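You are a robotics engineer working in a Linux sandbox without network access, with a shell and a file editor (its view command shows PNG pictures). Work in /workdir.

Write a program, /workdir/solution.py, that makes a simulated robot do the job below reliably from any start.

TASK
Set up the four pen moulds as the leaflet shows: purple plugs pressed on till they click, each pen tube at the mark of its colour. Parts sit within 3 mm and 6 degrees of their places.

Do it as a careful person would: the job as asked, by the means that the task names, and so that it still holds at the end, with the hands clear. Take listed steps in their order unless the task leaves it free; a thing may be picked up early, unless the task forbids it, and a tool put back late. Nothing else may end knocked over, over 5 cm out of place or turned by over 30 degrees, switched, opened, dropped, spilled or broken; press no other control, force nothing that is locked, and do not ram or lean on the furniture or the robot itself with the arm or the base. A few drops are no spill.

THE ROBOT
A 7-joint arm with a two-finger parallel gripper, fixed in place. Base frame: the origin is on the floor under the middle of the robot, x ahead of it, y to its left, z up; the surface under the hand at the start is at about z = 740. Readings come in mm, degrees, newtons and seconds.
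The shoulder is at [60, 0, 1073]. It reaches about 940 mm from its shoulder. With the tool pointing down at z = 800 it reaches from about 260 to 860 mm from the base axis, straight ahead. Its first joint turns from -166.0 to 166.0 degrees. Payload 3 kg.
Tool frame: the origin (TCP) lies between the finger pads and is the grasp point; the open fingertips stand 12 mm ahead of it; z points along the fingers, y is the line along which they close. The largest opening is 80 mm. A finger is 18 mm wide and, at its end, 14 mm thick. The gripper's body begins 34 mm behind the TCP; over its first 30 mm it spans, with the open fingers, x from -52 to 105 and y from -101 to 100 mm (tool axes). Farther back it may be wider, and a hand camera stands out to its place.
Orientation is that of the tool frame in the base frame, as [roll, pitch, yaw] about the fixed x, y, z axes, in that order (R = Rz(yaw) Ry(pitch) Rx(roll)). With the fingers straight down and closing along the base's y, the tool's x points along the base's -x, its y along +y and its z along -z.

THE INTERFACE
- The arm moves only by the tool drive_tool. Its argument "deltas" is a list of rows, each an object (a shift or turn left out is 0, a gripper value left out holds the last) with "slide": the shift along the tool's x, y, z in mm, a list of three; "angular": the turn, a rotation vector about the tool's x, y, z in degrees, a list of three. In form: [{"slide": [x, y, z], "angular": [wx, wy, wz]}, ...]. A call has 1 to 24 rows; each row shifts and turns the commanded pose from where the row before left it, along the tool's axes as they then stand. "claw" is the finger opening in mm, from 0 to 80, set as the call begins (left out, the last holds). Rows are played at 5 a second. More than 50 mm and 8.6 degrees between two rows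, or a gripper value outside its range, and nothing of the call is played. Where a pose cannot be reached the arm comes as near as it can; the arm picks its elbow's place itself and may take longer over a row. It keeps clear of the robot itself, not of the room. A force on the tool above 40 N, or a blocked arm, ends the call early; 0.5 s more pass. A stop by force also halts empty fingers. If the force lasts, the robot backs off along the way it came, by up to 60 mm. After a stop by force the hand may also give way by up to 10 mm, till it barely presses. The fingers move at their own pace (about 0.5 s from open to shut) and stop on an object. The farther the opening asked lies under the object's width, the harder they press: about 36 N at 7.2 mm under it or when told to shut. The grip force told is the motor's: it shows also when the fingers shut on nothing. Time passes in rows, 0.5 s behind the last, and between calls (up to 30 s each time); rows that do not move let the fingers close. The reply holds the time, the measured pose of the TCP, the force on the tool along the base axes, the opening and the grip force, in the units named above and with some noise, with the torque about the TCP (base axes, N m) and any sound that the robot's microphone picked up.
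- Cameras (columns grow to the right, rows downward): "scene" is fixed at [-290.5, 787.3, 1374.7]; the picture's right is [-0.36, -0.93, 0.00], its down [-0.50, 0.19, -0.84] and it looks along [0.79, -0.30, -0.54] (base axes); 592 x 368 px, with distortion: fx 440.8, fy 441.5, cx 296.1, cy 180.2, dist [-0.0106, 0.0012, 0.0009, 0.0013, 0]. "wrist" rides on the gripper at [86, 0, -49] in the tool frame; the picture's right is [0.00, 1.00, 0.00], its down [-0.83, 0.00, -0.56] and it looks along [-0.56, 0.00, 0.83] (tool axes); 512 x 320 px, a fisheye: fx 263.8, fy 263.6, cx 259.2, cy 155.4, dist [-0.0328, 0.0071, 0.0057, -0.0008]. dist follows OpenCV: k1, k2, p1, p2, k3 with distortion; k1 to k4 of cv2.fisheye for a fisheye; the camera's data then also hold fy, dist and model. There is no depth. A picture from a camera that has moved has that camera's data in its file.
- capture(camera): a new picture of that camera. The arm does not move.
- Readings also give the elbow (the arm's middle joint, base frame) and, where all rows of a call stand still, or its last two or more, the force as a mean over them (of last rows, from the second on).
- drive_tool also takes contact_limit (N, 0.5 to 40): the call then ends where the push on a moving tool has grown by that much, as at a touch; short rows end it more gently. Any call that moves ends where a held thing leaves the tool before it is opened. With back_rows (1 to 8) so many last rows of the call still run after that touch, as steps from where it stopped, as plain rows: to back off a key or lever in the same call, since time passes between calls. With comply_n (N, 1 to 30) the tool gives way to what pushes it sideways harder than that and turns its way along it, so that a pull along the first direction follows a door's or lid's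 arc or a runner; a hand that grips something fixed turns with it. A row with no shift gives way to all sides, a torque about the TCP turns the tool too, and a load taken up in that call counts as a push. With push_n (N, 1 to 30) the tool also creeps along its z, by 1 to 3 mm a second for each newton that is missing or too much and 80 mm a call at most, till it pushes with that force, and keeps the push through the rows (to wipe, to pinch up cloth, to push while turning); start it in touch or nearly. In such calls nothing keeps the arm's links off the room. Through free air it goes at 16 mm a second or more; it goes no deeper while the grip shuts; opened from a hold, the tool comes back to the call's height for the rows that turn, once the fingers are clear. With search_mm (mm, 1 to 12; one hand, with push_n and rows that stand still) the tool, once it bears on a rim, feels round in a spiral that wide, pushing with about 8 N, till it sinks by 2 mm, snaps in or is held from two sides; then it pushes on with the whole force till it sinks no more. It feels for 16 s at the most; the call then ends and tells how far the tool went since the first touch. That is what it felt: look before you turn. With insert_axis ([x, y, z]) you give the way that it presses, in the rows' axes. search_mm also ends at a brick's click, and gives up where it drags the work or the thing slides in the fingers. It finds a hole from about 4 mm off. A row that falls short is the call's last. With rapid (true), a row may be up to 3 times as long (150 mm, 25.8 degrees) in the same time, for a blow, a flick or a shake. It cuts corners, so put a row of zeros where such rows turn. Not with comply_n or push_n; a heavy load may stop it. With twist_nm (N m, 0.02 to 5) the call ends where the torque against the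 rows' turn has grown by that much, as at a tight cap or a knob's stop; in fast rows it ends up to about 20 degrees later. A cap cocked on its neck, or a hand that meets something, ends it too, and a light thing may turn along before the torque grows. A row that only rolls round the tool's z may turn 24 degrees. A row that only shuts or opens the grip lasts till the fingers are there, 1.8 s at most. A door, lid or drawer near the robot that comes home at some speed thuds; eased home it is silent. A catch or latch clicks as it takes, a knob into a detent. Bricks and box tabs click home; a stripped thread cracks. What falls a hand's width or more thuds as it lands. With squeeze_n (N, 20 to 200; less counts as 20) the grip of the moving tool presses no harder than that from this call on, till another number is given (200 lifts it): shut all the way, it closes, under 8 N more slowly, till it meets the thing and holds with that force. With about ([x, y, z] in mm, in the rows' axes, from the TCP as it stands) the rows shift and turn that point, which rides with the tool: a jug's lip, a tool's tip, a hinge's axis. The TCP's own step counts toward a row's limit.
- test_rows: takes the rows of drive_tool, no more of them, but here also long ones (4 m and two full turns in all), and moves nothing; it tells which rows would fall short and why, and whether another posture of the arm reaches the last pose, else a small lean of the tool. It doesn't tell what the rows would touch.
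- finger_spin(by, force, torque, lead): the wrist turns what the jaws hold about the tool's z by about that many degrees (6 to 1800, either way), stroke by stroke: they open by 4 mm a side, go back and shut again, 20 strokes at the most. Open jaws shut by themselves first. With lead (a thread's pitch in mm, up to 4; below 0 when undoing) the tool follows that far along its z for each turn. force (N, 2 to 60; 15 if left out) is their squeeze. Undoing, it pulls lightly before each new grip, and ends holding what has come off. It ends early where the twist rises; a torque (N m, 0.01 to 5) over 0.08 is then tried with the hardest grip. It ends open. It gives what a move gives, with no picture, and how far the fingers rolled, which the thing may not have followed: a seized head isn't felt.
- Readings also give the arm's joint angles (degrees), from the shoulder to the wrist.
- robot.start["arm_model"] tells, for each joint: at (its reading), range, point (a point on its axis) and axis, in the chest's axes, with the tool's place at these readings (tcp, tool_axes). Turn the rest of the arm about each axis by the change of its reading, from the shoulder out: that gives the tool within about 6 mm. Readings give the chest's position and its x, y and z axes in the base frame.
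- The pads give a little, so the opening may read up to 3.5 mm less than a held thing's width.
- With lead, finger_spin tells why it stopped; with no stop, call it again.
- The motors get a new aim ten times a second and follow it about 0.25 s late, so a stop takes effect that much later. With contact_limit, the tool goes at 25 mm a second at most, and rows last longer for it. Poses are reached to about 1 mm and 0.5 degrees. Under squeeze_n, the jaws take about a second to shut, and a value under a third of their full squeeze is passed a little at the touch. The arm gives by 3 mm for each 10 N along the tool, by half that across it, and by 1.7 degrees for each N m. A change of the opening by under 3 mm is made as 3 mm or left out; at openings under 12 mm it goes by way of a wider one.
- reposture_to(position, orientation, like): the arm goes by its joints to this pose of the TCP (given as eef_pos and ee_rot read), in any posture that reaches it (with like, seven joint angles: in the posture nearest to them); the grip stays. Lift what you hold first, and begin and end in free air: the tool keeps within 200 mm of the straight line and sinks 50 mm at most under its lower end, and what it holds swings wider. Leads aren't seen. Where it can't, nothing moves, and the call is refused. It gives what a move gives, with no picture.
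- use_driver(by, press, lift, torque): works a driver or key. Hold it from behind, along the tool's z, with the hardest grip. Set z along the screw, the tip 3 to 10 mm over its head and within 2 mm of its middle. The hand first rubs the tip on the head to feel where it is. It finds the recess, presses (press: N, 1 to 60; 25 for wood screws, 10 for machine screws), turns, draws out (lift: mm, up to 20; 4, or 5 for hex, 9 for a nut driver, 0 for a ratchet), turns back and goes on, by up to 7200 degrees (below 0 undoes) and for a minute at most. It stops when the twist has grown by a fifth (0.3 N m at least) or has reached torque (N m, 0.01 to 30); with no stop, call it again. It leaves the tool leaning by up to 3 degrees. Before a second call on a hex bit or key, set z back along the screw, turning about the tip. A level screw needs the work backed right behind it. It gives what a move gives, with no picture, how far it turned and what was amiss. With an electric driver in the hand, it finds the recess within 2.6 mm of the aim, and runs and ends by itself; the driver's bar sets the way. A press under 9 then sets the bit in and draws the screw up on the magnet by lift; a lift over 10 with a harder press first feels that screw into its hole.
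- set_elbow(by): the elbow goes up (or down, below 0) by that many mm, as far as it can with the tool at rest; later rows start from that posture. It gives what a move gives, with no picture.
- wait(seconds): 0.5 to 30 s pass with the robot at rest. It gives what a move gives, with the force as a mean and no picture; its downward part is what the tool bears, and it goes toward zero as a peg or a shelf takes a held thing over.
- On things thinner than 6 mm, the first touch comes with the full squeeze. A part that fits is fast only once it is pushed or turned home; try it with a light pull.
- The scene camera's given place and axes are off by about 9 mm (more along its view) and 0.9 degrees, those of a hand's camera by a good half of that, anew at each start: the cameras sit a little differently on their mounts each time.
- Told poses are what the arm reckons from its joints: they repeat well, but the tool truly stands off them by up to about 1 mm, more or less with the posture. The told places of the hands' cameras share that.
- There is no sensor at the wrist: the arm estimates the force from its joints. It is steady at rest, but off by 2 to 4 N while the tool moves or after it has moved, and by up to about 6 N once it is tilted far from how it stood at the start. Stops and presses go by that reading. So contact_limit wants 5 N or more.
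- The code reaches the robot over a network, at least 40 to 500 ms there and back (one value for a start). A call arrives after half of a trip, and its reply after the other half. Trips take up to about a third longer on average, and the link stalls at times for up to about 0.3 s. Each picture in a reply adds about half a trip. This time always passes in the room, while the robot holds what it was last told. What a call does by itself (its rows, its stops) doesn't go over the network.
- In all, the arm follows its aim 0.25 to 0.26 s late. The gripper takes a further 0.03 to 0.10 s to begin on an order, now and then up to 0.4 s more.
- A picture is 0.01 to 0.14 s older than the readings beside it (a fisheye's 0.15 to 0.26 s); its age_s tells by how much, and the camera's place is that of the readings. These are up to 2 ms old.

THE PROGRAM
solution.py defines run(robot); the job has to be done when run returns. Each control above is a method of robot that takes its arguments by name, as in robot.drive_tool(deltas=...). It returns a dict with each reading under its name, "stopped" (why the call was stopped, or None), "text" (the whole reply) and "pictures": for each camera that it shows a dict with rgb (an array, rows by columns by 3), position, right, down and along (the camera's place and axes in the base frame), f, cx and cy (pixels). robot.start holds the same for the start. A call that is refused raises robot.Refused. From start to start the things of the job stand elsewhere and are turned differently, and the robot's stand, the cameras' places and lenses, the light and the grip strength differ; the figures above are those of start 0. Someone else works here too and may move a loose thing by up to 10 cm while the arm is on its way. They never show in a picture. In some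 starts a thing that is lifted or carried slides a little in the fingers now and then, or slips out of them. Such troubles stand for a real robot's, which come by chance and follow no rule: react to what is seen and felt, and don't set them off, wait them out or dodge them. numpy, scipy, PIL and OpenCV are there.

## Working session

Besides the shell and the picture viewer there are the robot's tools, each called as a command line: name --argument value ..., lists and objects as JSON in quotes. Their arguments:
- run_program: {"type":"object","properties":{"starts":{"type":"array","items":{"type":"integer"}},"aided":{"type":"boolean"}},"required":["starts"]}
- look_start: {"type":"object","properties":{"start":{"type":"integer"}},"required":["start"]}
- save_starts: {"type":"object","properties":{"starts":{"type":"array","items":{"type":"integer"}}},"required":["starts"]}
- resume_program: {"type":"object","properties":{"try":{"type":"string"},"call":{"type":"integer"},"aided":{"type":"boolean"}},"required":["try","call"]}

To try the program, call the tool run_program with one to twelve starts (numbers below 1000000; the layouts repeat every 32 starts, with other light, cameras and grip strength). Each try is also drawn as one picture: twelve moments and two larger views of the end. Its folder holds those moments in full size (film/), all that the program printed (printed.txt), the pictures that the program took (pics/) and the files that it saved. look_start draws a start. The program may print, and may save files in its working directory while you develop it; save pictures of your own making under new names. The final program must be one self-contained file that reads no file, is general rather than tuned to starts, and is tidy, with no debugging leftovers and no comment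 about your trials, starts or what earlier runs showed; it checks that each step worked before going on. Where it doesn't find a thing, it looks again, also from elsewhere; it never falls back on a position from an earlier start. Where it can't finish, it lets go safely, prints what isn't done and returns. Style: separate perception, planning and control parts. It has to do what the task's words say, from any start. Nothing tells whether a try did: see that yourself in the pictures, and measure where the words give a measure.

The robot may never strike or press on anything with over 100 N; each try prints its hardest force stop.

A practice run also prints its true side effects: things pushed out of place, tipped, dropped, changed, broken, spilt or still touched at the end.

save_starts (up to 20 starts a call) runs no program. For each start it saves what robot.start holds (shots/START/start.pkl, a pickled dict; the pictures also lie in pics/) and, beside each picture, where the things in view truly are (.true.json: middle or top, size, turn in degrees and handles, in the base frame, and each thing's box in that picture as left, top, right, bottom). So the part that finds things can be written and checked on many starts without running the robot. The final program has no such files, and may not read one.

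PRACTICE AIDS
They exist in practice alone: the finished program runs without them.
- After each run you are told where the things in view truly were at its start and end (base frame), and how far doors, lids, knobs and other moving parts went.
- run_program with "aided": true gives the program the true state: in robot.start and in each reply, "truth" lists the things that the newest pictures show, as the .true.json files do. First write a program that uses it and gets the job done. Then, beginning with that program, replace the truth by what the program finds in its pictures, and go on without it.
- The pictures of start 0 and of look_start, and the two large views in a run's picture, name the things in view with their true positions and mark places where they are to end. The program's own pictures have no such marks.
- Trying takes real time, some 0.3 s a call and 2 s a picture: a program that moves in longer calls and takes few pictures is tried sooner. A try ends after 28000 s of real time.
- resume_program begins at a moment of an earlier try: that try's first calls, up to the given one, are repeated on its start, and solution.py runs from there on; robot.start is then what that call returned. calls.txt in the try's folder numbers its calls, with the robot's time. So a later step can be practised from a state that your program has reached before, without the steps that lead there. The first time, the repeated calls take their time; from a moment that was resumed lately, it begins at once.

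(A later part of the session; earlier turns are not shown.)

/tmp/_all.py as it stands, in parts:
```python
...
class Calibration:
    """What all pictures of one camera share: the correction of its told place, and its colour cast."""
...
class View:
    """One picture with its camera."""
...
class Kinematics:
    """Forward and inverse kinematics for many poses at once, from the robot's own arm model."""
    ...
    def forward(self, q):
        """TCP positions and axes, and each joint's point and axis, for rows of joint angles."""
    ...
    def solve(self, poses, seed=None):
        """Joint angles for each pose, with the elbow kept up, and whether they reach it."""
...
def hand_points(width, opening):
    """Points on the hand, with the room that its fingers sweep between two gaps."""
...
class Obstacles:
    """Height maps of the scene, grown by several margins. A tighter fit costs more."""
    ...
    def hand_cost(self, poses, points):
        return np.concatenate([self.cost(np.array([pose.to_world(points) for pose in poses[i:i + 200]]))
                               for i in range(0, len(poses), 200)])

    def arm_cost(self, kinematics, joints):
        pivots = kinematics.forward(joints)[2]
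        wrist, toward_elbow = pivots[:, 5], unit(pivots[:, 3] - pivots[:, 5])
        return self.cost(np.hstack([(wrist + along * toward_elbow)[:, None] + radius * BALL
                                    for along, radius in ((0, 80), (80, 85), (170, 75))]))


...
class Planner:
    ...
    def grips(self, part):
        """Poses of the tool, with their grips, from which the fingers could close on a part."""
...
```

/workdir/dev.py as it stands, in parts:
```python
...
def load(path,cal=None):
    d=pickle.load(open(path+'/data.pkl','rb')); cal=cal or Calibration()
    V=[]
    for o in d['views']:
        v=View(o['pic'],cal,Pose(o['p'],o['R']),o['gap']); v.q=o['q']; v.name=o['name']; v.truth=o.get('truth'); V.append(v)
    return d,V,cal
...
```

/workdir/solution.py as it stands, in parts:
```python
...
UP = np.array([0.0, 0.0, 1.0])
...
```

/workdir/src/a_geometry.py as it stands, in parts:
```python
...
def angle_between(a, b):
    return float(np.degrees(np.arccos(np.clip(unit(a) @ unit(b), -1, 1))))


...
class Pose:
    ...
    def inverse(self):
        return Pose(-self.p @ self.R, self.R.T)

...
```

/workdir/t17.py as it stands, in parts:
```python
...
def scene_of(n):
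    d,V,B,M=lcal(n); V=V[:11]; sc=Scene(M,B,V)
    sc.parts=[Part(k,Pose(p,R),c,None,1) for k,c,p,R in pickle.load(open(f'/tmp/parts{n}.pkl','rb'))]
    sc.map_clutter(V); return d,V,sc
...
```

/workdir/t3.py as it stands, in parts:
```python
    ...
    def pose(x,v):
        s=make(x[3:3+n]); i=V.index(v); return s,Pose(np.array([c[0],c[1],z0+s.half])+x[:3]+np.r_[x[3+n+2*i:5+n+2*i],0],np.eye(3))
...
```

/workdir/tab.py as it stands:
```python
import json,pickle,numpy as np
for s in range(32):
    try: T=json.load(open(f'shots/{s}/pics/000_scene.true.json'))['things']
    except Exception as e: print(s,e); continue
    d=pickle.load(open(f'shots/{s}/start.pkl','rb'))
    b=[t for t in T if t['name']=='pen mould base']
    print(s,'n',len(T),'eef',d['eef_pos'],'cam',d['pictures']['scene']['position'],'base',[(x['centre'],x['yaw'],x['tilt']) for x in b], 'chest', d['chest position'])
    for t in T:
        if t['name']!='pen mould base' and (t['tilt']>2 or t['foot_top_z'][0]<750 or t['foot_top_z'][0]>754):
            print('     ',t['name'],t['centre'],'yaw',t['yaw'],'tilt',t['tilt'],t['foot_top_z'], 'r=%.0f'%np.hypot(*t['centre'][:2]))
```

```bash
cd /workdir && cat dev.py build.py t18.py t17.py t12.py t9.py; cat x2.py; ls; ls runs
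```

```text
import pickle,glob,json,sys,time,os
_src=''.join(open(f).read() for f in sorted(glob.glob('/workdir/src/*.py')))
open('/tmp/_all.py','w').write(_src)
exec(compile(_src,'/tmp/_all.py','exec'))
np.set_printoptions(precision=2,suppress=True,linewidth=170)
def show(view,pts,col=(0,255,0),im=None,s=2,g=1.0):
    if im is None: im=cv2.resize(np.clip(view.rgb[:,:,::-1]*g,0,255).astype('uint8'),None,fx=s,fy=s,interpolation=cv2.INTER_CUBIC)
    for u in view.project(pts):
        if abs(u).max()<2000: cv2.circle(im,tuple(int(v) for v in np.round(((u+.5)*s-.5)*16)),10,col,-1,cv2.LINE_AA,4)
    return im
def grid(ims,cols,out='/workdir/v/a.png'):
    h=max(i.shape[0] for i in ims);w=max(i.shape[1] for i in ims)
    M=np.zeros(((len(ims)+cols-1)//cols*h,cols*w,3),np.uint8)
    for k,i in enumerate(ims): M[k//cols*h:k//cols*h+i.shape[0],k%cols*w:k%cols*w+i.shape[1]]=i
    cv2.imwrite(out,M)
def crop(im,view,p,half,s=2,size=300):
    u=(view.project(np.array(p))+.5)*s; r=int(half*view.scale_at(np.array(p))*s)
    return cv2.resize(cv2.getRectSubPix(im,(2*r,2*r),(float(u[0]),float(u[1]))),(size,size),interpolation=cv2.INTER_CUBIC)
def load(path,cal=None):
    d=pickle.load(open(path+'/data.pkl','rb')); cal=cal or Calibration()
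    V=[]
    for o in d['views']:
        v=View(o['pic'],cal,Pose(o['p'],o['R']),o['gap']); v.q=o['q']; v.name=o['name']; v.truth=o.get('truth'); V.append(v)
    return d,V,cal
RUNS={int(r.split('start')[1]):r for r in sorted(glob.glob('/workdir/runs/00[78]_start*'))}
def lcal(n):
    m,w,B,M=pickle.load(open('/workdir/cal.pkl','rb'))[n]
    d,V,cal=load(RUNS[n],Calibration(m.copy(),w)); return d,V,Pose(*B),Pose(*M)
import glob,sys
src=''.join(open(f).read() for f in sorted(glob.glob('/workdir/src/*.py')))
for f in sys.argv[1:]: src+='\n\n'+open(f).read()
open('/workdir/solution.py','w').write(src)
compile(src,'solution.py','exec')
from t17 import *
def dry(sc,P,log):
    for it in range(40):
        kinds=[k for k in ORDER if any(p.kind==k for p in sc.loose())]
        if not kinds: return True
        t=time.time(); T=P.next_task([p for p in sc.loose() if p.kind==kinds[0]])
        if T is None: log.append('  STUCK '+kinds[0]+str([(sc.board.to_local(p.pose.p).round(),p.pose.axis) for p in sc.loose() if p.kind==kinds[0]])); return False
        lean=lambda r:angle_between(r.pose.axis,-UP)
        if T.cost>0.6 or T.station is None: log.append('  %s tilt %d at %s r%d -> %s slant %d lean %d/%d cost %.1f+%.1f+%.1f open %d %.1fs'%(T.part.kind,T.part.tilt,sc.board.to_local(T.part.pose.p)[:2].round(),np.hypot(*T.part.pose.p[:2]),T.station,T.grip.slant,lean(T.pick),lean(T.place),T.grip.cost,T.pick.cost,T.place.cost,T.pick.opening,time.time()-t))
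        if T.station is None:
            p=T.place.pose@T.grip.held; T.part.moves+=1
            T.part.pose=p if T.part.kind!='plug' else Pose(sc.settled(T.part.shape,p.p,np.eye(3)),np.eye(3))
        else: T.part.station=T.station; T.part.pose=sc.seat(T.part.kind,T.station)
for n in map(int,sys.argv[1:]):
    d,V,sc=scene_of(n); P=Planner(sc,Kinematics(d['start'])); log=[]; t=time.time()
    ok=dry(sc,P,log); print(n,ok,'%.0fs'%(time.time()-t)); print('\n'.join(log),flush=True)
from dev import *
def scene_of(n):
    d,V,B,M=lcal(n); V=V[:11]; sc=Scene(M,B,V)
    sc.parts=[Part(k,Pose(p,R),c,None,1) for k,c,p,R in pickle.load(open(f'/tmp/parts{n}.pkl','rb'))]
    sc.map_clutter(V); return d,V,sc
if __name__=='__main__':
    ims=[]
    for n in sorted(RUNS):
        d,V,sc=scene_of(n); g=sc.room
        c,w=g.gather(V,lambda v:v.rgb,-12); im=(c*((w+.02)/(w+1e-4))[...,None])[:,:,::-1].copy(); f=sc.clutter>0; im[f&~ndimage.binary_erosion(f)]=(0,255,0); im[f]=im[f]*0.7+[0,40,0]
        ims.append(cv2.resize(np.clip(im,0,255).astype('uint8')[::-1,::-1],None,fx=1.3,fy=1.3))
    grid(ims,4)
    K=Kinematics(d['start']); print(K.forward(K.at)[2].round(),K.tool.p)
from dev import *
NAME={'plug':'foot plug','tube':'pen tube','stopper':'top stopper','sleeve':'clear sleeve'}
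for n in map(int,sys.argv[1:]) if sys.argv[1:] else sorted(RUNS):
    d,V,B,M=lcal(n); t=time.time(); V=V[:11]; M.p[2]+=0.7
    sc=Scene(M,B,V); T=d['start']['truth']; out=[]
    for kind,col,cnt in [('plug',None,4)]+[('tube',k,1) for k in range(4)]+[('stopper',None,4),('sleeve',None,4)]:
        F=find_loose(sc,V,kind,col,cnt+1,sc.parts); sc.parts+=F[:cnt]
        o=''
        for i,p in enumerate(F):
            tt=min((x for x in T if x['name']==NAME[kind]),key=lambda x:np.linalg.norm(x['centre']-p.pose.p)); e=np.linalg.norm(tt['centre']-p.pose.p); dt=abs(p.tilt-tt['tilt'])
            o+=(' |' if i==cnt else ' ')+'%.2f'%p.score+('' if e<2.5 and dt<5 else '(e%.0f t%.0f/%d)'%(e,p.tilt,tt['tilt']))
        if kind in ("sleeve","stopper"): out.append(kind[:2]+o)
    print(n,'%.0fs'%(time.time()-t),' '.join(out),flush=True)
    pickle.dump([(p.kind,p.colour,p.pose.p,p.pose.R) for p in sc.parts],open(f'/tmp/parts{n}.pkl','wb'))
from dev import *
out={}
for n in sorted(RUNS):
    d,V,cal=load(RUNS[n]); t=time.time()
    m0=find_board([View(d['start']['pictures']['scene'],Calibration())],752)
    m1=find_board(V[:11],752); B0=find_base(m1,V[:11])
    W=[v for v in V if np.linalg.norm(v.told.p-B0.p)<380]
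    B,f=calibrate(B0,W)
    for v in V: v.recalibrate()
    M,g=fit_board(m1,V[:11]); T=[t for t in d['start']['truth'] if t['name']=='pen mould base'][0]
    print(n,M.to_local(m0.p)[:2].round(),g.x[[0,1,2,5]].round(1),round(g.support,2),'base',f.x[6:9].round(1),cal.mount.round(1),round(f.support,2),(B.p-T['centre']).round(1),round(B.heading-T['yaw'],1),round(time.time()-t,1))
    out[n]=(cal.mount,cal.white,(B.p,B.R),(M.p,M.R))
pickle.dump(out,open('cal.pkl','wb'))
import pickle
def run(robot):
    arm=Arm(robot); K=arm.kinematics
    T=robot.start['truth']; LOG=[]
    def go(g):
        q,ok=K.solve([g]); arm.move(*arm.route(g,q[0]))
        if arm.stopped or np.linalg.norm(arm.pose.p-g.p)>3: print('short',arm.stopped,ok)
    def look(name):
        arm.rest(); r=robot.capture(camera='wrist'); pic=r['pictures']['wrist']
        LOG.append(dict(name=name,pic=pic,p=arm.pose.p,R=arm.pose.R,gap=arm.gap,q=arm.joints,truth=r['truth']))
        return View(pic,arm.mount,arm.pose,arm.gap)
    def say(n): print(n,np.round(arm.pose.p,1),'F',np.round(arm.force,1),'gap',arm.gap,arm.stopped, [l for l in arm.text.split('\n') if 'ound' in l or 'lick' in l])
    t=[t for t in T if t['name']=='pen mould base'][0]
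    B=Pose(np.array(t['centre'])+[0,0,7],turn([0,0,t['yaw']]))
    az=np.degrees(np.arctan2(B.p[1],B.p[0])); V=[]
    for h,l,d in [(110,0,220),(90,-25,220),(50,10,230),(0,-25,210),(0,15,250),(-50,10,230),(-80,-25,220),(-90,0,220)]:
        R=hand_axes(az+h,l); go(Pose(B.p-d*R@[-.562,0,.827]-R@[86,0,-49],R)); V.append(look('c'))
    B,f=fit_base(B,V,reaches=(16,12,8,6,4,3,2,2),calibrate=True); arm.mount+=f.x[6:]
    for v in V: v.remount()
    print('base',B.p.round(1),B.heading,B.axis.round(3),arm.mount.round(2))
    def put(kind,c,k,below,hz,seat,open_,force):
        nonlocal B
        S=SHAPES[kind]; c=np.array(c,float); R=hand_axes(az)
        go(Pose(np.r_[arm.aim.p[:2],930],arm.aim.R)); go(Pose(np.r_[c[:2],930],R)); arm.move(claw=open_)
        top=c+[0,0,S.half]
        go(Pose(top+[0,0,60],R)); v1=look(kind+'_a'); go(Pose(top+[0,0,22],R)); v2=look(kind+'_b')
        P,f=fit_part(S,Pose(c,np.eye(3)),[v1,v2],sigmas=(2,2,0,0,0))
        arm.move(Pose(np.r_[P.p[:2],top[2]-below],R),pace=12)
        arm.move(claw=0,still=3)
        arm.move(Pose(np.r_[P.p[:2],930],R)); look(kind+'_h')
        pin=B.to_world([STATION_X[k],PIN_Y,0]); n=B.axis
        R=frame_along(n)@hand_axes(az)
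        up=S.length-below
        go(Pose(np.r_[pin[:2],930],R)); go(Pose(pin+n*(up+hz+15),R)); arm.move(Pose(pin+n*(up+hz+4),R),pace=5); look(kind+'_o')
        print('pin',k,pin.round(1))
        z=4
        while z>-26:
            z-=3
            arm.move(Pose(pin+n*(up+z),R),pace=4,still=2); print('   cmd %.1f'%z,(arm.pose.p-pin-n*up).round(1),np.round(arm.force,1),arm.stopped,[l for l in arm.text.split('\n') if l.split(':')[0] not in KEYS])
            if arm.stopped or abs(arm.force[2])>force: break
        look(kind+'_i'); t=[t for t in LOG[-1]['truth'] if t['name']=='pen mould base']; print(t and (t[0]['centre'],t[0]['yaw'],t[0]['tilt']))
        arm.move(arm.pose); arm.move(claw=open_,still=2); look(kind+'_r'); arm.move(Pose(arm.aim.p+[0,0,50],R)); 
        W=[]
        for h,l,d in [(50,10,230),(0,-25,210),(-50,10,230)]:
            R=hand_axes(az+h,l); go(Pose(B.p-d*R@[-.562,0,.827]-R@[86,0,-49],R)); W.append(look('c'))
        B,f=fit_base(B,W); print('base',B.p.round(1),round(B.heading,1),B.axis.round(3))
        print([t['centre'] for t in LOG[-1]['truth'] if t['name']=='foot plug'])
    KEYS=[l.split(':')[0] for l in arm.text.split('\n')]
    by=lambda n:[t['centre'] for t in T if t['name']==n]
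    try:
        for c,k in zip(by('foot plug'),(0,3,1)): put('plug',c,k,10.2,8,0,50,27)
    finally:
        pickle.dump(dict(views=LOG,start=robot.start,mount=arm.mount,B=(B.p,B.R)),open('data.pkl','wb'))
base_lib.py
build.py
cal.pkl
d_collect.py
dev.py
geo.py
matf.py
mats.pkl
mont.py
pics
runs
shots
solution.py
src
start0
t1.py
t10.py
t11.py
t12.py
t13.py
t14.py
t15.py
t16.py
t17.py
t18.py
t2.py
t3.py
t4.py
t5.py
t6.py
t7.py
t8.py
t9.py
tab.py
v
x1.py
x2.py
002_start1
004_start1
005_start25
006_start9
007_start10
007_start25
007_start8
008_start1
008_start13
008_start16
008_start19
008_start2
008_start20
008_start27
008_start30
008_start31
008_start7
009_start25
010_start25
011_start30
```

```bash
cd /workdir && python3 tab.py; cat d_collect.py
```

```text
0 n 16 eef [514.1, 99.2, 1014.9] cam [-290.5  787.3 1374.7] base [([430.0, 533.0, 766.0], -153.0, 1)] chest [-0.2, -0.0, 1072.8]
      top stopper [837.0, 335.0, 747.0] yaw -41.0 tilt 91 [737.0, 758.0] r=902
      top stopper [651.0, 555.0, 752.0] yaw -103.0 tilt 0 [740.0, 765.0] r=855
1 n 16 eef [480.8, 19.4, 1064.4] cam [   5.4 -527.3 1468.3] base [([603.0, -79.0, 766.0], -174.0, 1)] chest [0.1, -0.1, 1073.0]
      clear sleeve [455.0, -390.0, 755.0] yaw -95.0 tilt 90 [740.0, 770.0] r=599
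      top stopper [749.0, -200.0, 752.0] yaw -173.0 tilt 0 [740.0, 765.0] r=775
2 n 16 eef [503.6, 8.4, 1048.6] cam [ 138.7 -523.8 1678. ] base [([555.0, -35.0, 765.0], 6.0, 0)] chest [-0.1, -0.0, 1072.9]
      top stopper [679.0, -372.0, 747.0] yaw 84.0 tilt 91 [737.0, 758.0] r=774
      pen tube [530.0, 408.0, 748.0] yaw 179.0 tilt 90 [736.0, 759.0] r=669
      top stopper [706.0, -260.0, 752.0] yaw 27.0 tilt 0 [740.0, 765.0] r=752
      top stopper [432.0, -206.0, 748.0] yaw 91.0 tilt 91 [738.0, 757.0] r=479
      clear sleeve [746.0, -455.0, 755.0] yaw -136.0 tilt 90 [734.0, 775.0] r=874
3 n 16 eef [362.7, 243.1, 1103.9] cam [-349.   802.6 1616. ] base [([516.0, 293.0, 766.0], 129.0, 4)] chest [0.2, -0.1, 1073.0]
      clear sleeve [937.0, 16.0, 754.0] yaw -135.0 tilt 90 [736.0, 772.0] r=937
4 n 16 eef [425.3, 0.3, 1047.4] cam [-511.2  744.9 1624. ] base [([466.0, 474.0, 767.0], -156.0, 0)] chest [0.0, 0.2, 1073.0]
      clear sleeve [770.0, 47.0, 754.0] yaw -135.0 tilt 90 [736.0, 772.0] r=771
      top stopper [692.0, 437.0, 752.0] yaw -104.0 tilt 0 [740.0, 765.0] r=818
5 n 16 eef [419.2, 244.0, 1086.7] cam [  62.5 -468.4 1451.9] base [([629.0, 2.0, 767.0], -73.0, 0)] chest [0.0, 0.1, 1073.1]
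      top stopper [761.0, -215.0, 747.0] yaw 83.0 tilt 91 [739.0, 756.0] r=791
      top stopper [737.0, -127.0, 752.0] yaw 86.0 tilt 0 [740.0, 765.0] r=748
      clear sleeve [761.0, -340.0, 754.0] yaw 91.0 tilt 90 [736.0, 772.0] r=833
6 n 16 eef [440.9, 177.9, 1088.0] cam [-229.6  419.  1555.2] base [([471.0, 509.0, 766.0], -150.0, 1)] chest [0.0, -0.2, 1073.1]
      top stopper [790.0, 311.0, 747.0] yaw 136.0 tilt 91 [737.0, 758.0] r=849
      pen tube [115.0, 733.0, 770.0] yaw -176.0 tilt 0 [740.0, 800.0] r=742
      top stopper [834.0, 219.0, 747.0] yaw 52.0 tilt 91 [737.0, 758.0] r=862
      foot plug [228.0, 537.0, 763.0] yaw -56.0 tilt 30 [738.0, 788.0] r=583
7 n 16 eef [448.6, 252.3, 1061.2] cam [-322.4 1094.9 1873.4] base [([559.0, -12.0, 766.0], 26.0, 1)] chest [-0.1, 0.0, 1073.2]
      pen tube [531.0, 458.0, 748.0] yaw 2.0 tilt 90 [738.0, 757.0] r=701
      clear sleeve [627.0, -471.0, 755.0] yaw 0.0 tilt 90 [738.0, 772.0] r=784
      top stopper [743.0, -139.0, 752.0] yaw 127.0 tilt 0 [740.0, 765.0] r=756
      clear sleeve [747.0, -201.0, 755.0] yaw 93.0 tilt 90 [737.0, 772.0] r=774
      foot plug [492.0, 219.0, 763.0] yaw -153.0 tilt 33 [736.0, 789.0] r=539
      foot plug [493.0, 152.0, 764.0] yaw -88.0 tilt 33 [740.0, 788.0] r=516
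8 n 16 eef [304.0, 429.8, 1084.8] cam [-399.2  611.6 1398.2] base [([370.0, 522.0, 767.0], -45.0, 0)] chest [0.1, 0.2, 1073.0]
      top stopper [330.0, 385.0, 747.0] yaw 134.0 tilt 91 [739.0, 756.0] r=507
      clear sleeve [458.0, 259.0, 755.0] yaw -45.0 tilt 90 [739.0, 771.0] r=526
      top stopper [584.0, 519.0, 752.0] yaw -81.0 tilt 0 [740.0, 765.0] r=781
      clear sleeve [754.0, 390.0, 755.0] yaw 131.0 tilt 90 [736.0, 774.0] r=849
      pen tube [81.0, 663.0, 748.0] yaw -46.0 tilt 90 [738.0, 757.0] r=668
      top stopper [679.0, 206.0, 747.0] yaw 50.0 tilt 91 [739.0, 756.0] r=710
      clear sleeve [557.0, 151.0, 754.0] yaw 138.0 tilt 90 [736.0, 772.0] r=577
9 n 16 eef [452.0, -134.2, 1073.8] cam [ 101.4  344.4 1430.7] base [([568.0, -176.0, 766.0], -11.0, 1)] chest [-0.2, -0.1, 1073.2]
      top stopper [661.0, -478.0, 752.0] yaw 141.0 tilt 0 [740.0, 765.0] r=816
10 n 16 eef [445.4, 333.7, 1089.9] cam [ 291.2 -568.  1718.2] base [([582.0, 381.0, 767.0], -45.0, 0)] chest [0.1, 0.2, 1073.0]
      top stopper [533.0, 294.0, 747.0] yaw -44.0 tilt 91 [737.0, 758.0] r=609
      pen tube [307.0, 744.0, 748.0] yaw -141.0 tilt 90 [738.0, 758.0] r=805
      clear sleeve [880.0, 329.0, 754.0] yaw 135.0 tilt 90 [736.0, 772.0] r=939
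      clear sleeve [632.0, 136.0, 755.0] yaw 136.0 tilt 90 [738.0, 772.0] r=646
11 n 16 eef [421.4, 314.3, 1060.3] cam [-511.8  730.7 1737.7] base [([391.0, 434.0, 765.0], -150.0, 1)] chest [0.1, -0.0, 1073.0]
      clear sleeve [427.0, 293.0, 755.0] yaw -46.0 tilt 90 [736.0, 774.0] r=518
      pen tube [168.0, 742.0, 748.0] yaw -138.0 tilt 90 [738.0, 757.0] r=761
      top stopper [650.0, 136.0, 752.0] yaw -47.0 tilt 0 [740.0, 765.0] r=664
      clear sleeve [661.0, 51.0, 755.0] yaw -46.0 tilt 90 [736.0, 773.0] r=663
12 n 16 eef [435.0, 29.0, 1072.6] cam [ -57.7  313.3 1654.1] base [([453.0, 408.0, 766.0], -142.0, 1)] chest [-0.1, 0.0, 1072.8]
      top stopper [722.0, 38.0, 747.0] yaw 128.0 tilt 91 [739.0, 756.0] r=723
      clear sleeve [530.0, 170.0, 755.0] yaw -44.0 tilt 90 [734.0, 776.0] r=557
      top stopper [611.0, 481.0, 752.0] yaw 97.0 tilt 0 [740.0, 765.0] r=778
      clear sleeve [667.0, 48.0, 755.0] yaw 132.0 tilt 90 [734.0, 776.0] r=669
      foot plug [301.0, 467.0, 763.0] yaw -48.0 tilt 33 [739.0, 788.0] r=556
13 n 16 eef [309.2, 373.8, 1100.7] cam [-344.2  528.8 1426. ] base [([553.0, 412.0, 766.0], -132.0, 1)] chest [0.1, -0.1, 1072.8]
      top stopper [801.0, 300.0, 747.0] yaw -38.0 tilt 91 [739.0, 756.0] r=855
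      clear sleeve [673.0, 60.0, 754.0] yaw -10.0 tilt 90 [736.0, 772.0] r=676
      top stopper [347.0, 428.0, 752.0] yaw -93.0 tilt 0 [740.0, 765.0] r=551
      top stopper [539.0, 563.0, 747.0] yaw -50.0 tilt 91 [739.0, 756.0] r=779
      foot plug [256.0, 507.0, 763.0] yaw -86.0 tilt 26 [737.0, 789.0] r=568
14 n 16 eef [367.6, -144.2, 1083.6] cam [-310.2  261.7 1436.3] base [([579.0, 338.0, 766.0], 40.0, 1)] chest [0.0, 0.1, 1072.9]
      pen tube [315.0, 733.0, 748.0] yaw 44.0 tilt 90 [739.0, 757.0] r=798
      clear sleeve [708.0, 88.0, 755.0] yaw 132.0 tilt 90 [736.0, 774.0] r=713
15 n 16 eef [373.5, 209.0, 1097.5] cam [ -91.2  693.9 1434.8] base [([553.0, 385.0, 767.0], 87.0, 0)] chest [0.0, -0.1, 1072.9]
      clear sleeve [880.0, 255.0, 755.0] yaw 137.0 tilt 90 [738.0, 772.0] r=916
16 n 16 eef [426.1, -250.2, 1020.0] cam [ 302.7  688.4 1362.5] base [([543.0, -54.0, 766.0], 175.0, 1)] chest [0.3, 0.1, 1073.1]
      clear sleeve [756.0, -361.0, 754.0] yaw -90.0 tilt 90 [736.0, 772.0] r=838
      clear sleeve [455.0, -340.0, 755.0] yaw -90.0 tilt 90 [734.0, 776.0] r=568
      foot plug [464.0, 204.0, 751.0] yaw 74.0 tilt 120 [726.0, 777.0] r=507
17 n 16 eef [259.6, -391.8, 1037.3] cam [  56.4  456.2 1450.5] base [([625.0, -118.0, 766.0], -159.0, 1)] chest [0.0, 0.1, 1072.8]
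      top stopper [795.0, -311.0, 752.0] yaw 50.0 tilt 0 [740.0, 765.0] r=854
      clear sleeve [555.0, -558.0, 754.0] yaw 162.0 tilt 90 [736.0, 772.0] r=787
18 n 16 eef [465.0, -142.1, 1048.5] cam [ -35.6  358.7 1606.9] base [([644.0, 388.0, 766.0], 38.0, 1)] chest [0.0, -0.0, 1073.2]
      top stopper [423.0, 358.0, 748.0] yaw -57.0 tilt 91 [738.0, 757.0] r=554
19 n 16 eef [549.6, 20.9, 1070.6] cam [-197.4  504.6 1362. ] base [([520.0, 297.0, 767.0], -27.0, 0)] chest [-0.1, 0.0, 1072.9]
      top stopper [852.0, 44.0, 747.0] yaw -131.0 tilt 91 [737.0, 758.0] r=853
      clear sleeve [889.0, 32.0, 755.0] yaw 37.0 tilt 90 [739.0, 771.0] r=890
      top stopper [617.0, 144.0, 747.0] yaw 138.0 tilt 91 [737.0, 758.0] r=634
      top stopper [694.0, 428.0, 752.0] yaw 70.0 tilt 0 [740.0, 765.0] r=815
      foot plug [306.0, 427.0, 752.0] yaw -90.0 tilt 120 [723.0, 780.0] r=525
20 n 16 eef [357.8, 430.2, 1029.9] cam [ 443.   273.9 1834.7] base [([555.0, 396.0, 766.0], 50.0, 1)] chest [0.0, 0.2, 1073.0]
      pen tube [144.0, 719.0, 748.0] yaw -128.0 tilt 90 [738.0, 757.0] r=733
21 n 16 eef [475.7, 23.0, 1101.6] cam [ -30.5  479.2 1537.9] base [([531.0, 8.0, 767.0], -90.0, 0)] chest [0.1, 0.1, 1073.1]
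      pen tube [560.0, 458.0, 748.0] yaw 178.0 tilt 90 [736.0, 759.0] r=723
      clear sleeve [569.0, -463.0, 755.0] yaw 177.0 tilt 90 [735.0, 775.0] r=734
      top stopper [672.0, -38.0, 752.0] yaw -64.0 tilt 0 [740.0, 765.0] r=673
      top stopper [651.0, -464.0, 747.0] yaw -4.0 tilt 91 [739.0, 756.0] r=799
22 n 16 eef [177.9, -336.9, 1100.4] cam [ 205.9 -593.2 1722.2] base [([594.0, -271.0, 767.0], -146.0, 0)] chest [0.0, 0.2, 1073.1]
      top stopper [504.0, -518.0, 752.0] yaw -74.0 tilt 0 [740.0, 765.0] r=723
      clear sleeve [454.0, -493.0, 755.0] yaw -85.0 tilt 90 [738.0, 772.0] r=670
      pen tube [533.0, 284.0, 748.0] yaw 0.0 tilt 90 [738.0, 757.0] r=604
      clear sleeve [458.0, -565.0, 755.0] yaw -89.0 tilt 90 [735.0, 775.0] r=727
23 n 16 eef [311.1, -269.8, 1020.0] cam [  79.9  544.8 1402.8] base [([517.0, -107.0, 765.0], 168.0, 1)] chest [-0.2, -0.2, 1073.1]
      pen tube [529.0, 308.0, 748.0] yaw 1.0 tilt 90 [736.0, 759.0] r=612
      top stopper [743.0, -354.0, 752.0] yaw 153.0 tilt 0 [740.0, 765.0] r=823
      clear sleeve [440.0, -394.0, 754.0] yaw 85.0 tilt 90 [733.0, 775.0] r=591
      pen tube [475.0, 204.0, 748.0] yaw 90.0 tilt 90 [736.0, 759.0] r=517
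24 n 16 eef [343.6, -342.3, 1097.5] cam [  54.5  406.6 1538.7] base [([545.0, -55.0, 767.0], 89.0, 0)] chest [-0.1, -0.2, 1073.1]
      pen tube [654.0, 387.0, 770.0] yaw 105.0 tilt 0 [740.0, 800.0] r=760
      foot plug [444.0, 201.0, 752.0] yaw -171.0 tilt 120 [724.0, 780.0] r=487
25 n 16 eef [375.6, 172.4, 1067.7] cam [ 189.4 -385.1 1592.4] base [([655.0, 80.0, 766.0], 3.0, 1)] chest [0.0, -0.2, 1073.1]
26 n 16 eef [379.0, -399.5, 1035.1] cam [  88.   625.1 1377. ] base [([522.0, -12.0, 765.0], 174.0, 1)] chest [-0.1, 0.0, 1073.0]
      pen tube [656.0, 360.0, 748.0] yaw 1.0 tilt 90 [738.0, 757.0] r=748
      clear sleeve [459.0, -298.0, 755.0] yaw -88.0 tilt 90 [736.0, 774.0] r=547
      top stopper [746.0, -304.0, 752.0] yaw 55.0 tilt 0 [740.0, 765.0] r=806
      foot plug [463.0, 88.0, 752.0] yaw -141.0 tilt 120 [724.0, 779.0] r=471
27 n 16 eef [400.4, -141.0, 1037.8] cam [ 661.3 -268.4 1672.6] base [([600.0, 293.0, 767.0], -46.0, 0)] chest [-0.1, -0.2, 1072.9]
      top stopper [497.0, 257.0, 747.0] yaw -48.0 tilt 91 [737.0, 758.0] r=560
      pen tube [276.0, 606.0, 748.0] yaw -137.0 tilt 90 [738.0, 757.0] r=666
      top stopper [595.0, 159.0, 748.0] yaw 116.0 tilt 91 [737.0, 758.0] r=616
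      clear sleeve [785.0, -69.0, 755.0] yaw 136.0 tilt 90 [736.0, 774.0] r=788
      clear sleeve [908.0, 235.0, 754.0] yaw -46.0 tilt 90 [736.0, 772.0] r=938
28 n 16 eef [407.8, -262.2, 1024.9] cam [  47.8  434.2 1495.5] base [([561.0, -28.0, 766.0], -15.0, 1)] chest [-0.0, -0.1, 1073.2]
      top stopper [755.0, -334.0, 747.0] yaw -97.0 tilt 91 [739.0, 756.0] r=826
      top stopper [640.0, -261.0, 765.0] yaw -9.0 tilt 7 [751.0, 778.0] r=691
29 n 16 eef [418.1, -79.6, 1034.1] cam [ 215.   621.1 1421.7] base [([520.0, -10.0, 765.0], -123.0, 3)] chest [0.1, -0.1, 1073.0]
      clear sleeve [564.0, -521.0, 755.0] yaw -179.0 tilt 90 [735.0, 774.0] r=768
      top stopper [453.0, -311.0, 747.0] yaw -83.0 tilt 91 [737.0, 758.0] r=549
30 n 16 eef [199.8, 377.9, 1105.1] cam [ 261.5  -21.4 2067.9] base [([470.0, 314.0, 765.0], 24.0, 4)] chest [-0.0, 0.0, 1073.1]
      pen tube [255.0, 489.0, 748.0] yaw -44.0 tilt 90 [736.0, 759.0] r=551
      top stopper [677.0, 38.0, 747.0] yaw 134.0 tilt 91 [739.0, 756.0] r=678
31 n 16 eef [457.4, 36.9, 1018.0] cam [ 239.9  754.7 1458.9] base [([581.0, 8.0, 767.0], -90.0, 0)] chest [0.0, -0.1, 1073.2]
      pen tube [661.0, 458.0, 748.0] yaw 0.0 tilt 90 [738.0, 757.0] r=804
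      top stopper [512.0, -421.0, 752.0] yaw 165.0 tilt 0 [740.0, 765.0] r=663
      pen tube [549.0, 437.0, 770.0] yaw -60.0 tilt 0 [740.0, 800.0] r=702
      clear sleeve [747.0, -151.0, 754.0] yaw 94.0 tilt 90 [736.0, 772.0] r=762
      top stopper [497.0, -69.0, 752.0] yaw -8.0 tilt 0 [740.0, 765.0] r=502
      clear sleeve [760.0, -342.0, 755.0] yaw 90.0 tilt 90 [736.0, 774.0] r=833
import numpy as np, cv2, pickle, json
def project(p,P):
    R=np.array([p['right'],p['down'],p['along']]); Q=(P-p['position'])@R.T
    d=p['dist']
    if p['model']=='fisheye':
        r=np.hypot(Q[...,0],Q[...,1])+1e-9; t=np.arctan2(r,Q[...,2]); t2=t*t
        s=t*(1+t2*(d[0]+t2*(d[1]+t2*(d[2]+t2*d[3]))))/r
        x=Q[...,0]*s;y=Q[...,1]*s; bad=t>1.15
    else:
        z=np.maximum(Q[...,2],1e-3);a=Q[...,0]/z;b=Q[...,1]/z;r2=a*a+b*b
        k=1+r2*(d[0]+r2*(d[1]+r2*d[4]))
        x=a*k+2*d[2]*a*b+d[3]*(r2+2*a*a);y=b*k+d[2]*(r2+2*b*b)+2*d[3]*a*b; bad=r2>1.5
    uv=np.stack([x*p['f']+p['cx'],y*p['fy']+p['cy']],-1); uv[bad]=-1000
    return uv
def ortho(p,z,x0,x1,y0,y1,res):
    Y,X=np.meshgrid(np.arange(y1,y0,-res),np.arange(x1,x0,-res))
    uv=project(p,np.stack([X,Y,X*0+z],-1)).astype(np.float32)
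    return cv2.remap(p['rgb'],uv[...,0],uv[...,1],cv2.INTER_LINEAR)
def find_mat(pics,L=840,W=200,res=6.):
    best=(-9,)
    g=np.arange(-1150,1150,res)
    def box(a,l,w): return cv2.boxFilter(a,-1,(int(round(l/res))|1,int(round(w/res))|1),normalize=False,borderType=cv2.BORDER_CONSTANT)
    X,Y=np.meshgrid(g,g)
    F=np.zeros(X.shape,np.float32);N=F.copy()
    for p in pics:
        im=cv2.GaussianBlur(p['rgb'],(0,0),0.8).astype(np.float32)+6
        f=np.log(im[...,0]/im[...,2])+0.5*np.log(im.mean(2)/im.mean())
        f=np.clip((f-np.median(f))/0.5,-1,0.5)
        uv=project(p,np.stack([X,Y,X*0+752],-1)).astype(np.float32)
        F+=cv2.remap(f,uv[...,0],uv[...,1],cv2.INTER_LINEAR); N+=cv2.remap(np.ones_like(f),uv[...,0],uv[...,1],cv2.INTER_LINEAR)
    c=(1150/res,1150/res)
    for a in np.arange(-90,90,1.5):
        M=cv2.getRotationMatrix2D(c,a,1); f=cv2.warpAffine(F,M,F.shape); n=cv2.warpAffine(N,M,F.shape)
        fi,ni=box(f,W,L),box(n,W,L); fo,no=box(f,W+100,L+100)-fi,box(n,W+100,L+100)-ni
        s=(fo/(no+100)-fi/(ni+100))*np.minimum(ni/(L*W/res**2)/0.7,1)
        s[(X<350)|(X>900)|(abs(Y)>450)]=-9
        j=np.unravel_index(s.argmax(),s.shape)
        if s[j]>best[0]: best=(s[j],a,X[j],Y[j])
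    return best

def run(robot):
    arm=Arm(robot); K=arm.kinematics
    b=find_mat([robot.start['pictures']['scene']]); R=turn([0,0,b[1]]); mat=Pose(R@[b[2],b[3],752],R)
    out=[]
    def visit(p,R,name):
        for k in range(12):
            g=Pose(p-25*k*unit(p*[1,1,0]),R); q,ok=K.solve([g])
            if ok[0] and q[0,3]>45: break
        arm.move(*arm.route(g,q[0]))
        if arm.stopped or np.linalg.norm(arm.pose.p-g.p)>3: print(name,k,arm.stopped,q.round(),arm.joints)
        arm.rest(); r=robot.capture(camera='wrist')
        out.append(dict(name=name,pic=r['pictures']['wrist'],p=arm.pose.p,R=arm.pose.R,gap=arm.gap,q=arm.joints,qplan=q[0],truth=r['truth']))
    for x,y,z,h,l in [(-120,380,230,0,0),(-120,190,230,0,0),(-120,0,230,0,0),(-120,-190,230,0,0),(-120,-370,230,0,0),
                      (60,-350,230,0,-12),(20,-280,210,-80,0),(60,-140,230,0,-12),(60,80,230,0,-12),(60,300,230,0,-12),(0,320,210,80,0)]:
        visit(mat.to_world([x,y,z]),hand_axes(b[1]+h,l),'s')
    B=np.array([t for t in robot.start['truth'] if t['name']=='pen mould base'][0]['centre'])+[0,0,8]
    az=np.degrees(np.arctan2(B[1],B[0]))
    for h,l,d in [(110,0,220),(90,-25,220),(50,10,230),(0,-25,210),(0,15,250),(-50,10,230),(-80,-25,220),(-90,0,220)]:
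        R=hand_axes(az+h,l); visit(B-d*R@[-.562,0,.827]-R@[86,0,-49],R,'c')
    pickle.dump(dict(views=out,start=robot.start,mat=(mat.p,mat.R)),open('data.pkl','wb'))
```

View /workdir/start0/pics/000_scene.png

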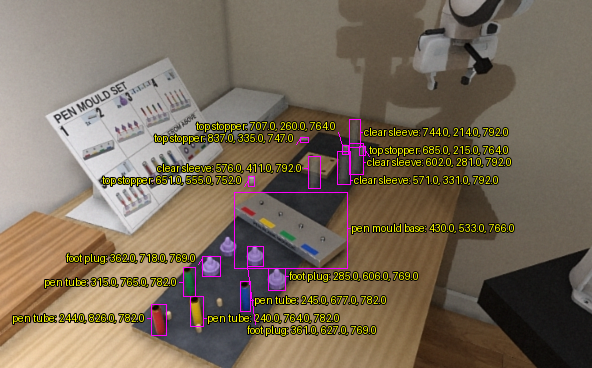

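```bash
cd /workdir && ls runs/010_start25 runs/011_start30; cat runs/011_start30/printed.txt | head -60; head -20 runs/011_start30/calls.txt | cut -c1-300; ls /tmp/parts*
```

```text
runs/010_start25:
calls.txt
data.pkl
film
film.png
pics
printed.txt
solution.py

runs/011_start30:
calls.txt
data.pkl
film
film.png
pics
printed.txt
solution.py
base [469.5 312.8 771.5] 24.043477114063098 [-0.057 -0.053  0.997] [ 0.35 -0.28 -2.05 -0.41  0.05  0.27]
pin 0 [381.5 282.4 764.9]
   cmd 1.0 [-0.  -0.2  3. ] [-2.4  1.1  5.7] None ["joints allow a turn about the tool's z of: [160.0, -270.0]"]
   cmd -2.0 [ 0.1 -0.   3. ] [-2.3 -0.3 11.8] None ["joints allow a turn about the tool's z of: [160.0, -270.0]"]
   cmd -5.0 [-0.3  0.5  1.5] [-3.6 -2.6 18.5] None ["joints allow a turn about the tool's z of: [160.0, -270.0]", 'heard: snap']
   cmd -8.0 [0.1 0.5 0.7] [-6.7 -2.3 24.6] None ["joints allow a turn about the tool's z of: [160.0, -270.0]"]
   cmd -11.0 [0.2 0.6 0.6] [-8.8 -4.3 32.6] None ["joints allow a turn about the tool's z of: [160.0, -270.0]"]
([470.0, 314.0, 765.0], 24.0, 4)
base [470.1 312.7 771.5] 24.0 [-0.052 -0.059  0.997]
[[380.0, 282.0, 782.0], [354.0, 438.0, 769.0], [427.0, 575.0, 769.0]]
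pin 3 [551.5 357.8 778.4]
   cmd 1.0 [0.1 0.5 1.2] [-0.8 -0.1  0.8] None ["joints allow a turn about the tool's z of: [160.0, -250.0]"]
   cmd -2.0 [ 1.   1.2 -1.7] [-0.6  0.6  0.7] None ["joints allow a turn about the tool's z of: [160.0, -250.0]"]
   cmd -5.0 [ 1.   1.5 -2.6] [-0.7  0.9  4.9] None ["joints allow a turn about the tool's z of: [160.0, -250.0]"]
   cmd -8.0 [ 1.4  1.8 -3. ] [-2.4 -0.2 10.8] None ["joints allow a turn about the tool's z of: [160.0, -250.0]"]
   cmd -11.0 [ 1.2  1.8 -3.3] [-3.1 -0.5 15.3] None ["joints allow a turn about the tool's z of: [160.0, -250.0]"]
   cmd -14.0 [ 1.2  1.9 -4.8] [-5.5 -1.  19.6] None ["joints allow a turn about the tool's z of: [160.0, -250.0]", 'heard: snap']
   cmd -17.0 [ 1.3  2.  -4.8] [-9.7 -4.5 27.3] None ["joints allow a turn about the tool's z of: [160.0, -250.0]"]
([471.0, 315.0, 765.0], 24.0, 1)
base [470.3 313.  771.7] 23.9 [-0.052 -0.058  0.997]
[[381.0, 282.0, 782.0], [550.0, 357.0, 796.0], [427.0, 575.0, 769.0]]
pin 1 [438.7 307.9 769.7]
   cmd 1.0 [0.5 1.  2.3] [-0.8 -0.5  4.2] None ["joints allow a turn about the tool's z of: [160.0, -260.0]"]
   cmd -2.0 [0.8 1.2 2.2] [-3.2 -2.4 13.6] None ["joints allow a turn about the tool's z of: [160.0, -260.0]"]
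   cmd -5.0 [0.9 1.2 2.1] [-4.5 -3.4 18.4] None ["joints allow a turn about the tool's z of: [160.0, -260.0]"]
   cmd -8.0 [0.6 1.  0.6] [-6.9 -4.3 22.5] None ["joints allow a turn about the tool's z of: [160.0, -260.0]", 'heard: snap']
   cmd -11.0 [0.8 1.2 0.3] [-9.8 -7.4 31.3] None ["joints allow a turn about the tool's z of: [160.0, -260.0]"]
([470.0, 314.0, 765.0], 24.0, 4)
base [470.6 313.1 771.5] 23.8 [-0.053 -0.057  0.997]
[[381.0, 283.0, 782.0], [551.0, 357.0, 796.0], [438.0, 308.0, 787.0]]
1 4.4 s drive_tool
2 5.9 s wait
3 6.4 s capture
4 8.9 s drive_tool
5 10.3 s wait
6 10.8 s capture
7 13.6 s drive_tool
8 15.0 s wait
9 15.5 s capture
10 18.6 s drive_tool
11 20.0 s wait
12 20.5 s capture
13 23.1 s drive_tool
14 24.6 s wait
15 25.1 s capture
16 27.9 s drive_tool
17 29.3 s wait
18 29.8 s capture
19 32.4 s drive_tool
20 33.8 s wait
/tmp/parts1.pkl
/tmp/parts10.pkl
/tmp/parts13.pkl
/tmp/parts16.pkl
/tmp/parts19.pkl
/tmp/parts2.pkl
/tmp/parts20.pkl
/tmp/parts25.pkl
/tmp/parts27.pkl
/tmp/parts30.pkl
/tmp/parts31.pkl
/tmp/parts7.pkl
/tmp/parts8.pkl
```

```bash
cd /workdir && cat > t19.py <<'E'
from dev import *
for n in range(0,32,3):
    s=pickle.load(open(f'shots/{n}/start.pkl','rb')); T=Pose(np.array(s['eef_pos']),Rotation.from_euler('xyz',s['ee_rot'],degrees=True).as_matrix())
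    v=View(s['pictures']['wrist'],Calibration()); c=T.inverse()@v.told
    print(n,c.p,c.axis,v.focal,v.rgb.shape,v.fisheye)
print(s.keys()); print(s['text']); print(s['arm_model'])
E
python3 t19.py
```

```text
0 [ 86.    0.  -48.7] [-0.56  0.    0.83] [263.8 263.6] (320, 512, 3) True
3 [ 86.21  -0.24 -48.75] [-0.56 -0.    0.83] [263.8 263.6] (320, 512, 3) True
6 [ 86.2  -0.1 -48.7] [-0.56 -0.    0.83] [263.8 263.6] (320, 512, 3) True
9 [ 86.1   0.3 -48.7] [-0.56 -0.    0.83] [263.8 263.6] (320, 512, 3) True
12 [ 86.     0.12 -48.6 ] [-0.56  0.    0.83] [263.8 263.6] (320, 512, 3) True
15 [ 86.2    0.17 -48.5 ] [-0.56 -0.    0.83] [263.8 263.6] (320, 512, 3) True
18 [ 86.2   -0.25 -48.5 ] [-0.56  0.    0.83] [263.8 263.6] (320, 512, 3) True
21 [ 86.2  -0.3 -48.6] [-0.56 -0.    0.83] [263.8 263.6] (320, 512, 3) True
24 [ 86.2  -0.2 -48.7] [-0.56  0.    0.83] [263.8 263.6] (320, 512, 3) True
27 [ 85.89   0.05 -48.65] [-0.56  0.    0.83] [263.8 263.6] (320, 512, 3) True
30 [ 86.1   -0.05 -48.9 ] [-0.56 -0.    0.83] [263.8 263.6] (320, 512, 3) True
dict_keys(['stopped', 'text', 'time_s', 'eef_pos', 'ee_rot', 'wrist_force', 'ft_torque', 'finger_gap', 'grasp_force', 'joint angles', 'elbow', 'chest position', 'chest axes', 'pictures', 'arm_model'])
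time_s: 0.0
eef_pos: [199.8, 377.9, 1105.1]
ee_rot: [-180.0, 0.0, 179.9]
wrist_force: [0.0, 0.0, 0.0]
ft_torque: [0.0, 0.0, 0.0]
finger_gap: 80.0
grasp_force: 0.0
joint angles: [68.9, -27.0, 0.8, 140.8, 0.4, 66.2, 69.5]
elbow: [34.1, -65.0, 1391.9]
chest position: [-0.0, 0.0, 1073.1]
chest axes: [[1.0, -0.0002, 0.0], [0.0002, 1.0, 0.0], [0.0, 0.0, 1.0]]
{'at': [68.89, -26.96, 0.75, 140.81, 0.37, 66.16, 69.47], 'range': [[-164.0, 164.0], [-99.0, 99.0], [-164.0, 164.0], [6.0, 174.0], [-164.0, 164.0], [-33.0, 179.0], [-209.0, 119.0]], 'point': [[60.0, 0.0, 0.0], [60.0, 0.0, 0.0], [8.4, -133.6, 281.7], [33.9, -64.7, 319.1], [168.6, 295.5, 239.3], [168.6, 295.5, 239.3], [199.6, 377.9, 132.2]], 'axis': [[0.0, 0.0, 1.0], [-0.9329, 0.3601, 0.0], [-0.1633, -0.4229, 0.8913], [-0.937, 0.3492, -0.006], [0.3216, 0.8562, -0.4043], [-0.9361, 0.3516, -0.0001], [0.0, -0.0002, -1.0]], 'slides': [False, False, False, False, False, False, False], 'tcp': [199.6, 377.9, 32.2], 'tool_axes': [[-1.0, 0.0009, 0.0], [0.0009, 1.0, -0.0002], [0.0, -0.0002, -1.0]]}
```

```bash
cd /workdir && cat > t20.py <<'E'
from t17 import *
for n in (10,27):
    d,V,sc=scene_of(n); K=Kinematics(d['start']); P=Planner(sc,K)
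    p=max(sc.parts,key=lambda p:np.hypot(*p.pose.p[:2])); print(p.kind,p.pose.p,p.pose.axis,sc.board.heading)
    sc.parts=[p]
    opt=list(P.grips(p)); poses=[o[0] for o in opt]
    ob=Obstacles(sc,p.pose.p,[p]); c=ob.hand_cost(poses,hand_points(29.6,39.6))
    q,ok=K.solve(poses); ac=ob.arm_cost(K,q)
    print(len(opt),np.isfinite(c).sum(),ok.sum(),(ok&np.isfinite(c)).sum(),(ok&np.isfinite(c)&np.isfinite(ac)).sum())
    for i in np.flatnonzero(ok)[:12]: print(opt[i][1].slant,angle_between(poses[i].axis,-UP).__round__(),round(poses[i].R[2,1],2),c[i],ac[i],q[i].round())
    tcp=K.forward(q)[0]; miss=np.linalg.norm(tcp-np.array([x.p for x in poses]),axis=1)
    for i in np.argsort(miss+1e3*~np.isfinite(c))[:8]: print('miss',miss[i].round(1),opt[i][1].slant,angle_between(poses[i].axis,-UP).__round__(),round(poses[i].R[2,1],2),c[i],ac[i],q[i].round())
print(K.low,K.high)
E
python3 t20.py
```

```text
sleeve [881.89 329.28 748.36] [0.7  0.71 0.02] 44.96302968851492
688 4 83 0 0
-127.50000000000001 40 -0.21 inf 0.0 [ 20.  87.   5.  38.  10.  16. -40.]
127.50000000000001 40 0.21 inf 0.0 [  10.   91.   29.   36.  -32.   18. -202.]
-67.50000000000001 24 -0.0 inf 0.0 [   5.   85.   35.   41.  -31.   39. -201.]
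-67.50000000000001 24 -0.0 inf 0.0 [   9.   90.   36.   30.  -30.   43. -204.]
-59.999999999999986 31 -0.0 inf 0.0 [  -1.   84.   39.   51.  -35.   27. -200.]
-59.999999999999986 31 -0.0 inf 0.0 [   1.   86.   40.   46.  -36.   29. -201.]
-59.999999999999986 31 -0.0 inf 0.0 [   4.   92.   44.   35.  -37.   35. -204.]
-52.499999999999986 39 -0.0 inf 0.0 [  -5.   86.   44.   55.  -41.   18. -200.]
-52.499999999999986 39 -0.0 inf 0.0 [  -4.   88.   45.   52.  -41.   20. -201.]
-52.499999999999986 39 -0.0 inf 0.0 [  -1.   92.   48.   44.  -42.   23. -203.]
-45.0 46 -0.0 inf 0.0 [  -9.   90.   49.   57.  -47.   11. -201.]
-45.0 46 -0.0 inf 0.15 [  -7.   92.   51.   54.  -47.   12. -202.]
miss 141.7 -89.99999999999999 1 -0.0 0.0 0.0 [ 22.  88.   1.  30.  -0.  64. -23.]
miss 141.7 90.00000000000001 1 0.0 0.0 0.0 [  22.   88.    1.   30.   -0.   63. -203.]
miss 155.5 -89.99999999999999 1 -0.0 0.6 0.0 [ 22.  89.   1.  30.  -0.  63. -23.]
miss 155.6 90.00000000000001 1 0.0 0.6 0.0 [  22.   89.    1.   30.   -0.   63. -203.]
miss 0.0 60.00000000000002 33 0.21 inf 0.0 [ 15.  79.   5.  45.  33.  38. -49.]
miss 0.0 29.999999999999996 61 0.0 inf 0.0 [   3.   85.   41.   51.   67.    6. -120.]
miss 0.0 -52.499999999999986 39 -0.0 inf 0.0 [  -5.   86.   44.   55.  -41.   18. -200.]
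miss 0.0 -67.50000000000001 27 0.21 inf 0.0 [  12.   76.   15.   54.  -25.   26. -195.]
sleeve [908.8  237.39 750.15] [0.72 0.69 0.02] 44.4690257684696
680 26 77 0 0
-127.50000000000001 40 -0.21 inf 0.0 [ 13.  84.   7.  42.  17.  16. -52.]
-120.00000000000001 33 -0.21 inf 0.0 [ 14.  89.   4.  30.   5.  28. -38.]
127.50000000000001 40 0.21 inf 0.0 [  -3.   93.   46.   38.  -51.   21. -204.]
-67.50000000000001 24 0.0 inf 0.0 [  -6.   90.   52.   39.  -49.   45. -204.]
-59.999999999999986 31 0.0 inf 0.0 [ -12.   89.   53.   49.  -50.   33. -203.]
-59.999999999999986 31 0.0 inf 0.0 [ -11.   92.   56.   45.  -52.   36. -204.]
-52.499999999999986 39 0.0 inf 0.0 [ -17.   92.   57.   54.  -55.   25. -203.]
-75.0 20 0.21 inf 0.0 [   5.   80.   20.   44.  -31.   40. -199.]
-75.0 20 0.21 inf 0.0 [   7.   84.   21.   36.  -30.   43. -201.]
-67.50000000000001 27 0.21 inf 0.0 [   0.   77.   24.   54.  -35.   28. -198.]
-67.50000000000001 27 0.21 inf 0.0 [   1.   79.   25.   50.  -35.   29. -199.]
-67.50000000000001 27 0.21 inf 0.0 [   3.   83.   26.   42.  -35.   33. -200.]
miss 69.4 90.00000000000001 1 -0.0 0.15 0.0 [ 14.  86.   1.  30.   0.  65. -30.]
miss 69.6 -89.99999999999999 1 0.0 0.15 0.0 [  10.   86.   15.   30.  -16.   65. -204.]
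miss 78.0 90.00000000000001 1 -0.0 0.0 0.0 [ 14.  86.   1.  30.   0.  64. -30.]
miss 78.2 -89.99999999999999 1 0.0 0.0 0.0 [  11.   86.   14.   30.  -14.   65. -204.]
miss 91.5 90.00000000000001 1 -0.0 0.0 0.0 [ 15.  86.   1.  30.   0.  64. -29.]
miss 91.6 -89.99999999999999 1 0.0 0.0 0.0 [  12.   87.   12.   30.  -12.   65. -204.]
miss 92.9 -97.49999999999999 9 0.0 0.0 0.0 [ 14.  87.   4.  30.   0.  57. -30.]
miss 93.2 97.5 9 -0.0 0.0 0.0 [  11.   88.   17.   30.  -14.   58. -204.]
[-159.  -94. -159.   30. -159.  -28. -204.] [159.  94. 159. 169. 159. 174. 114.]
```

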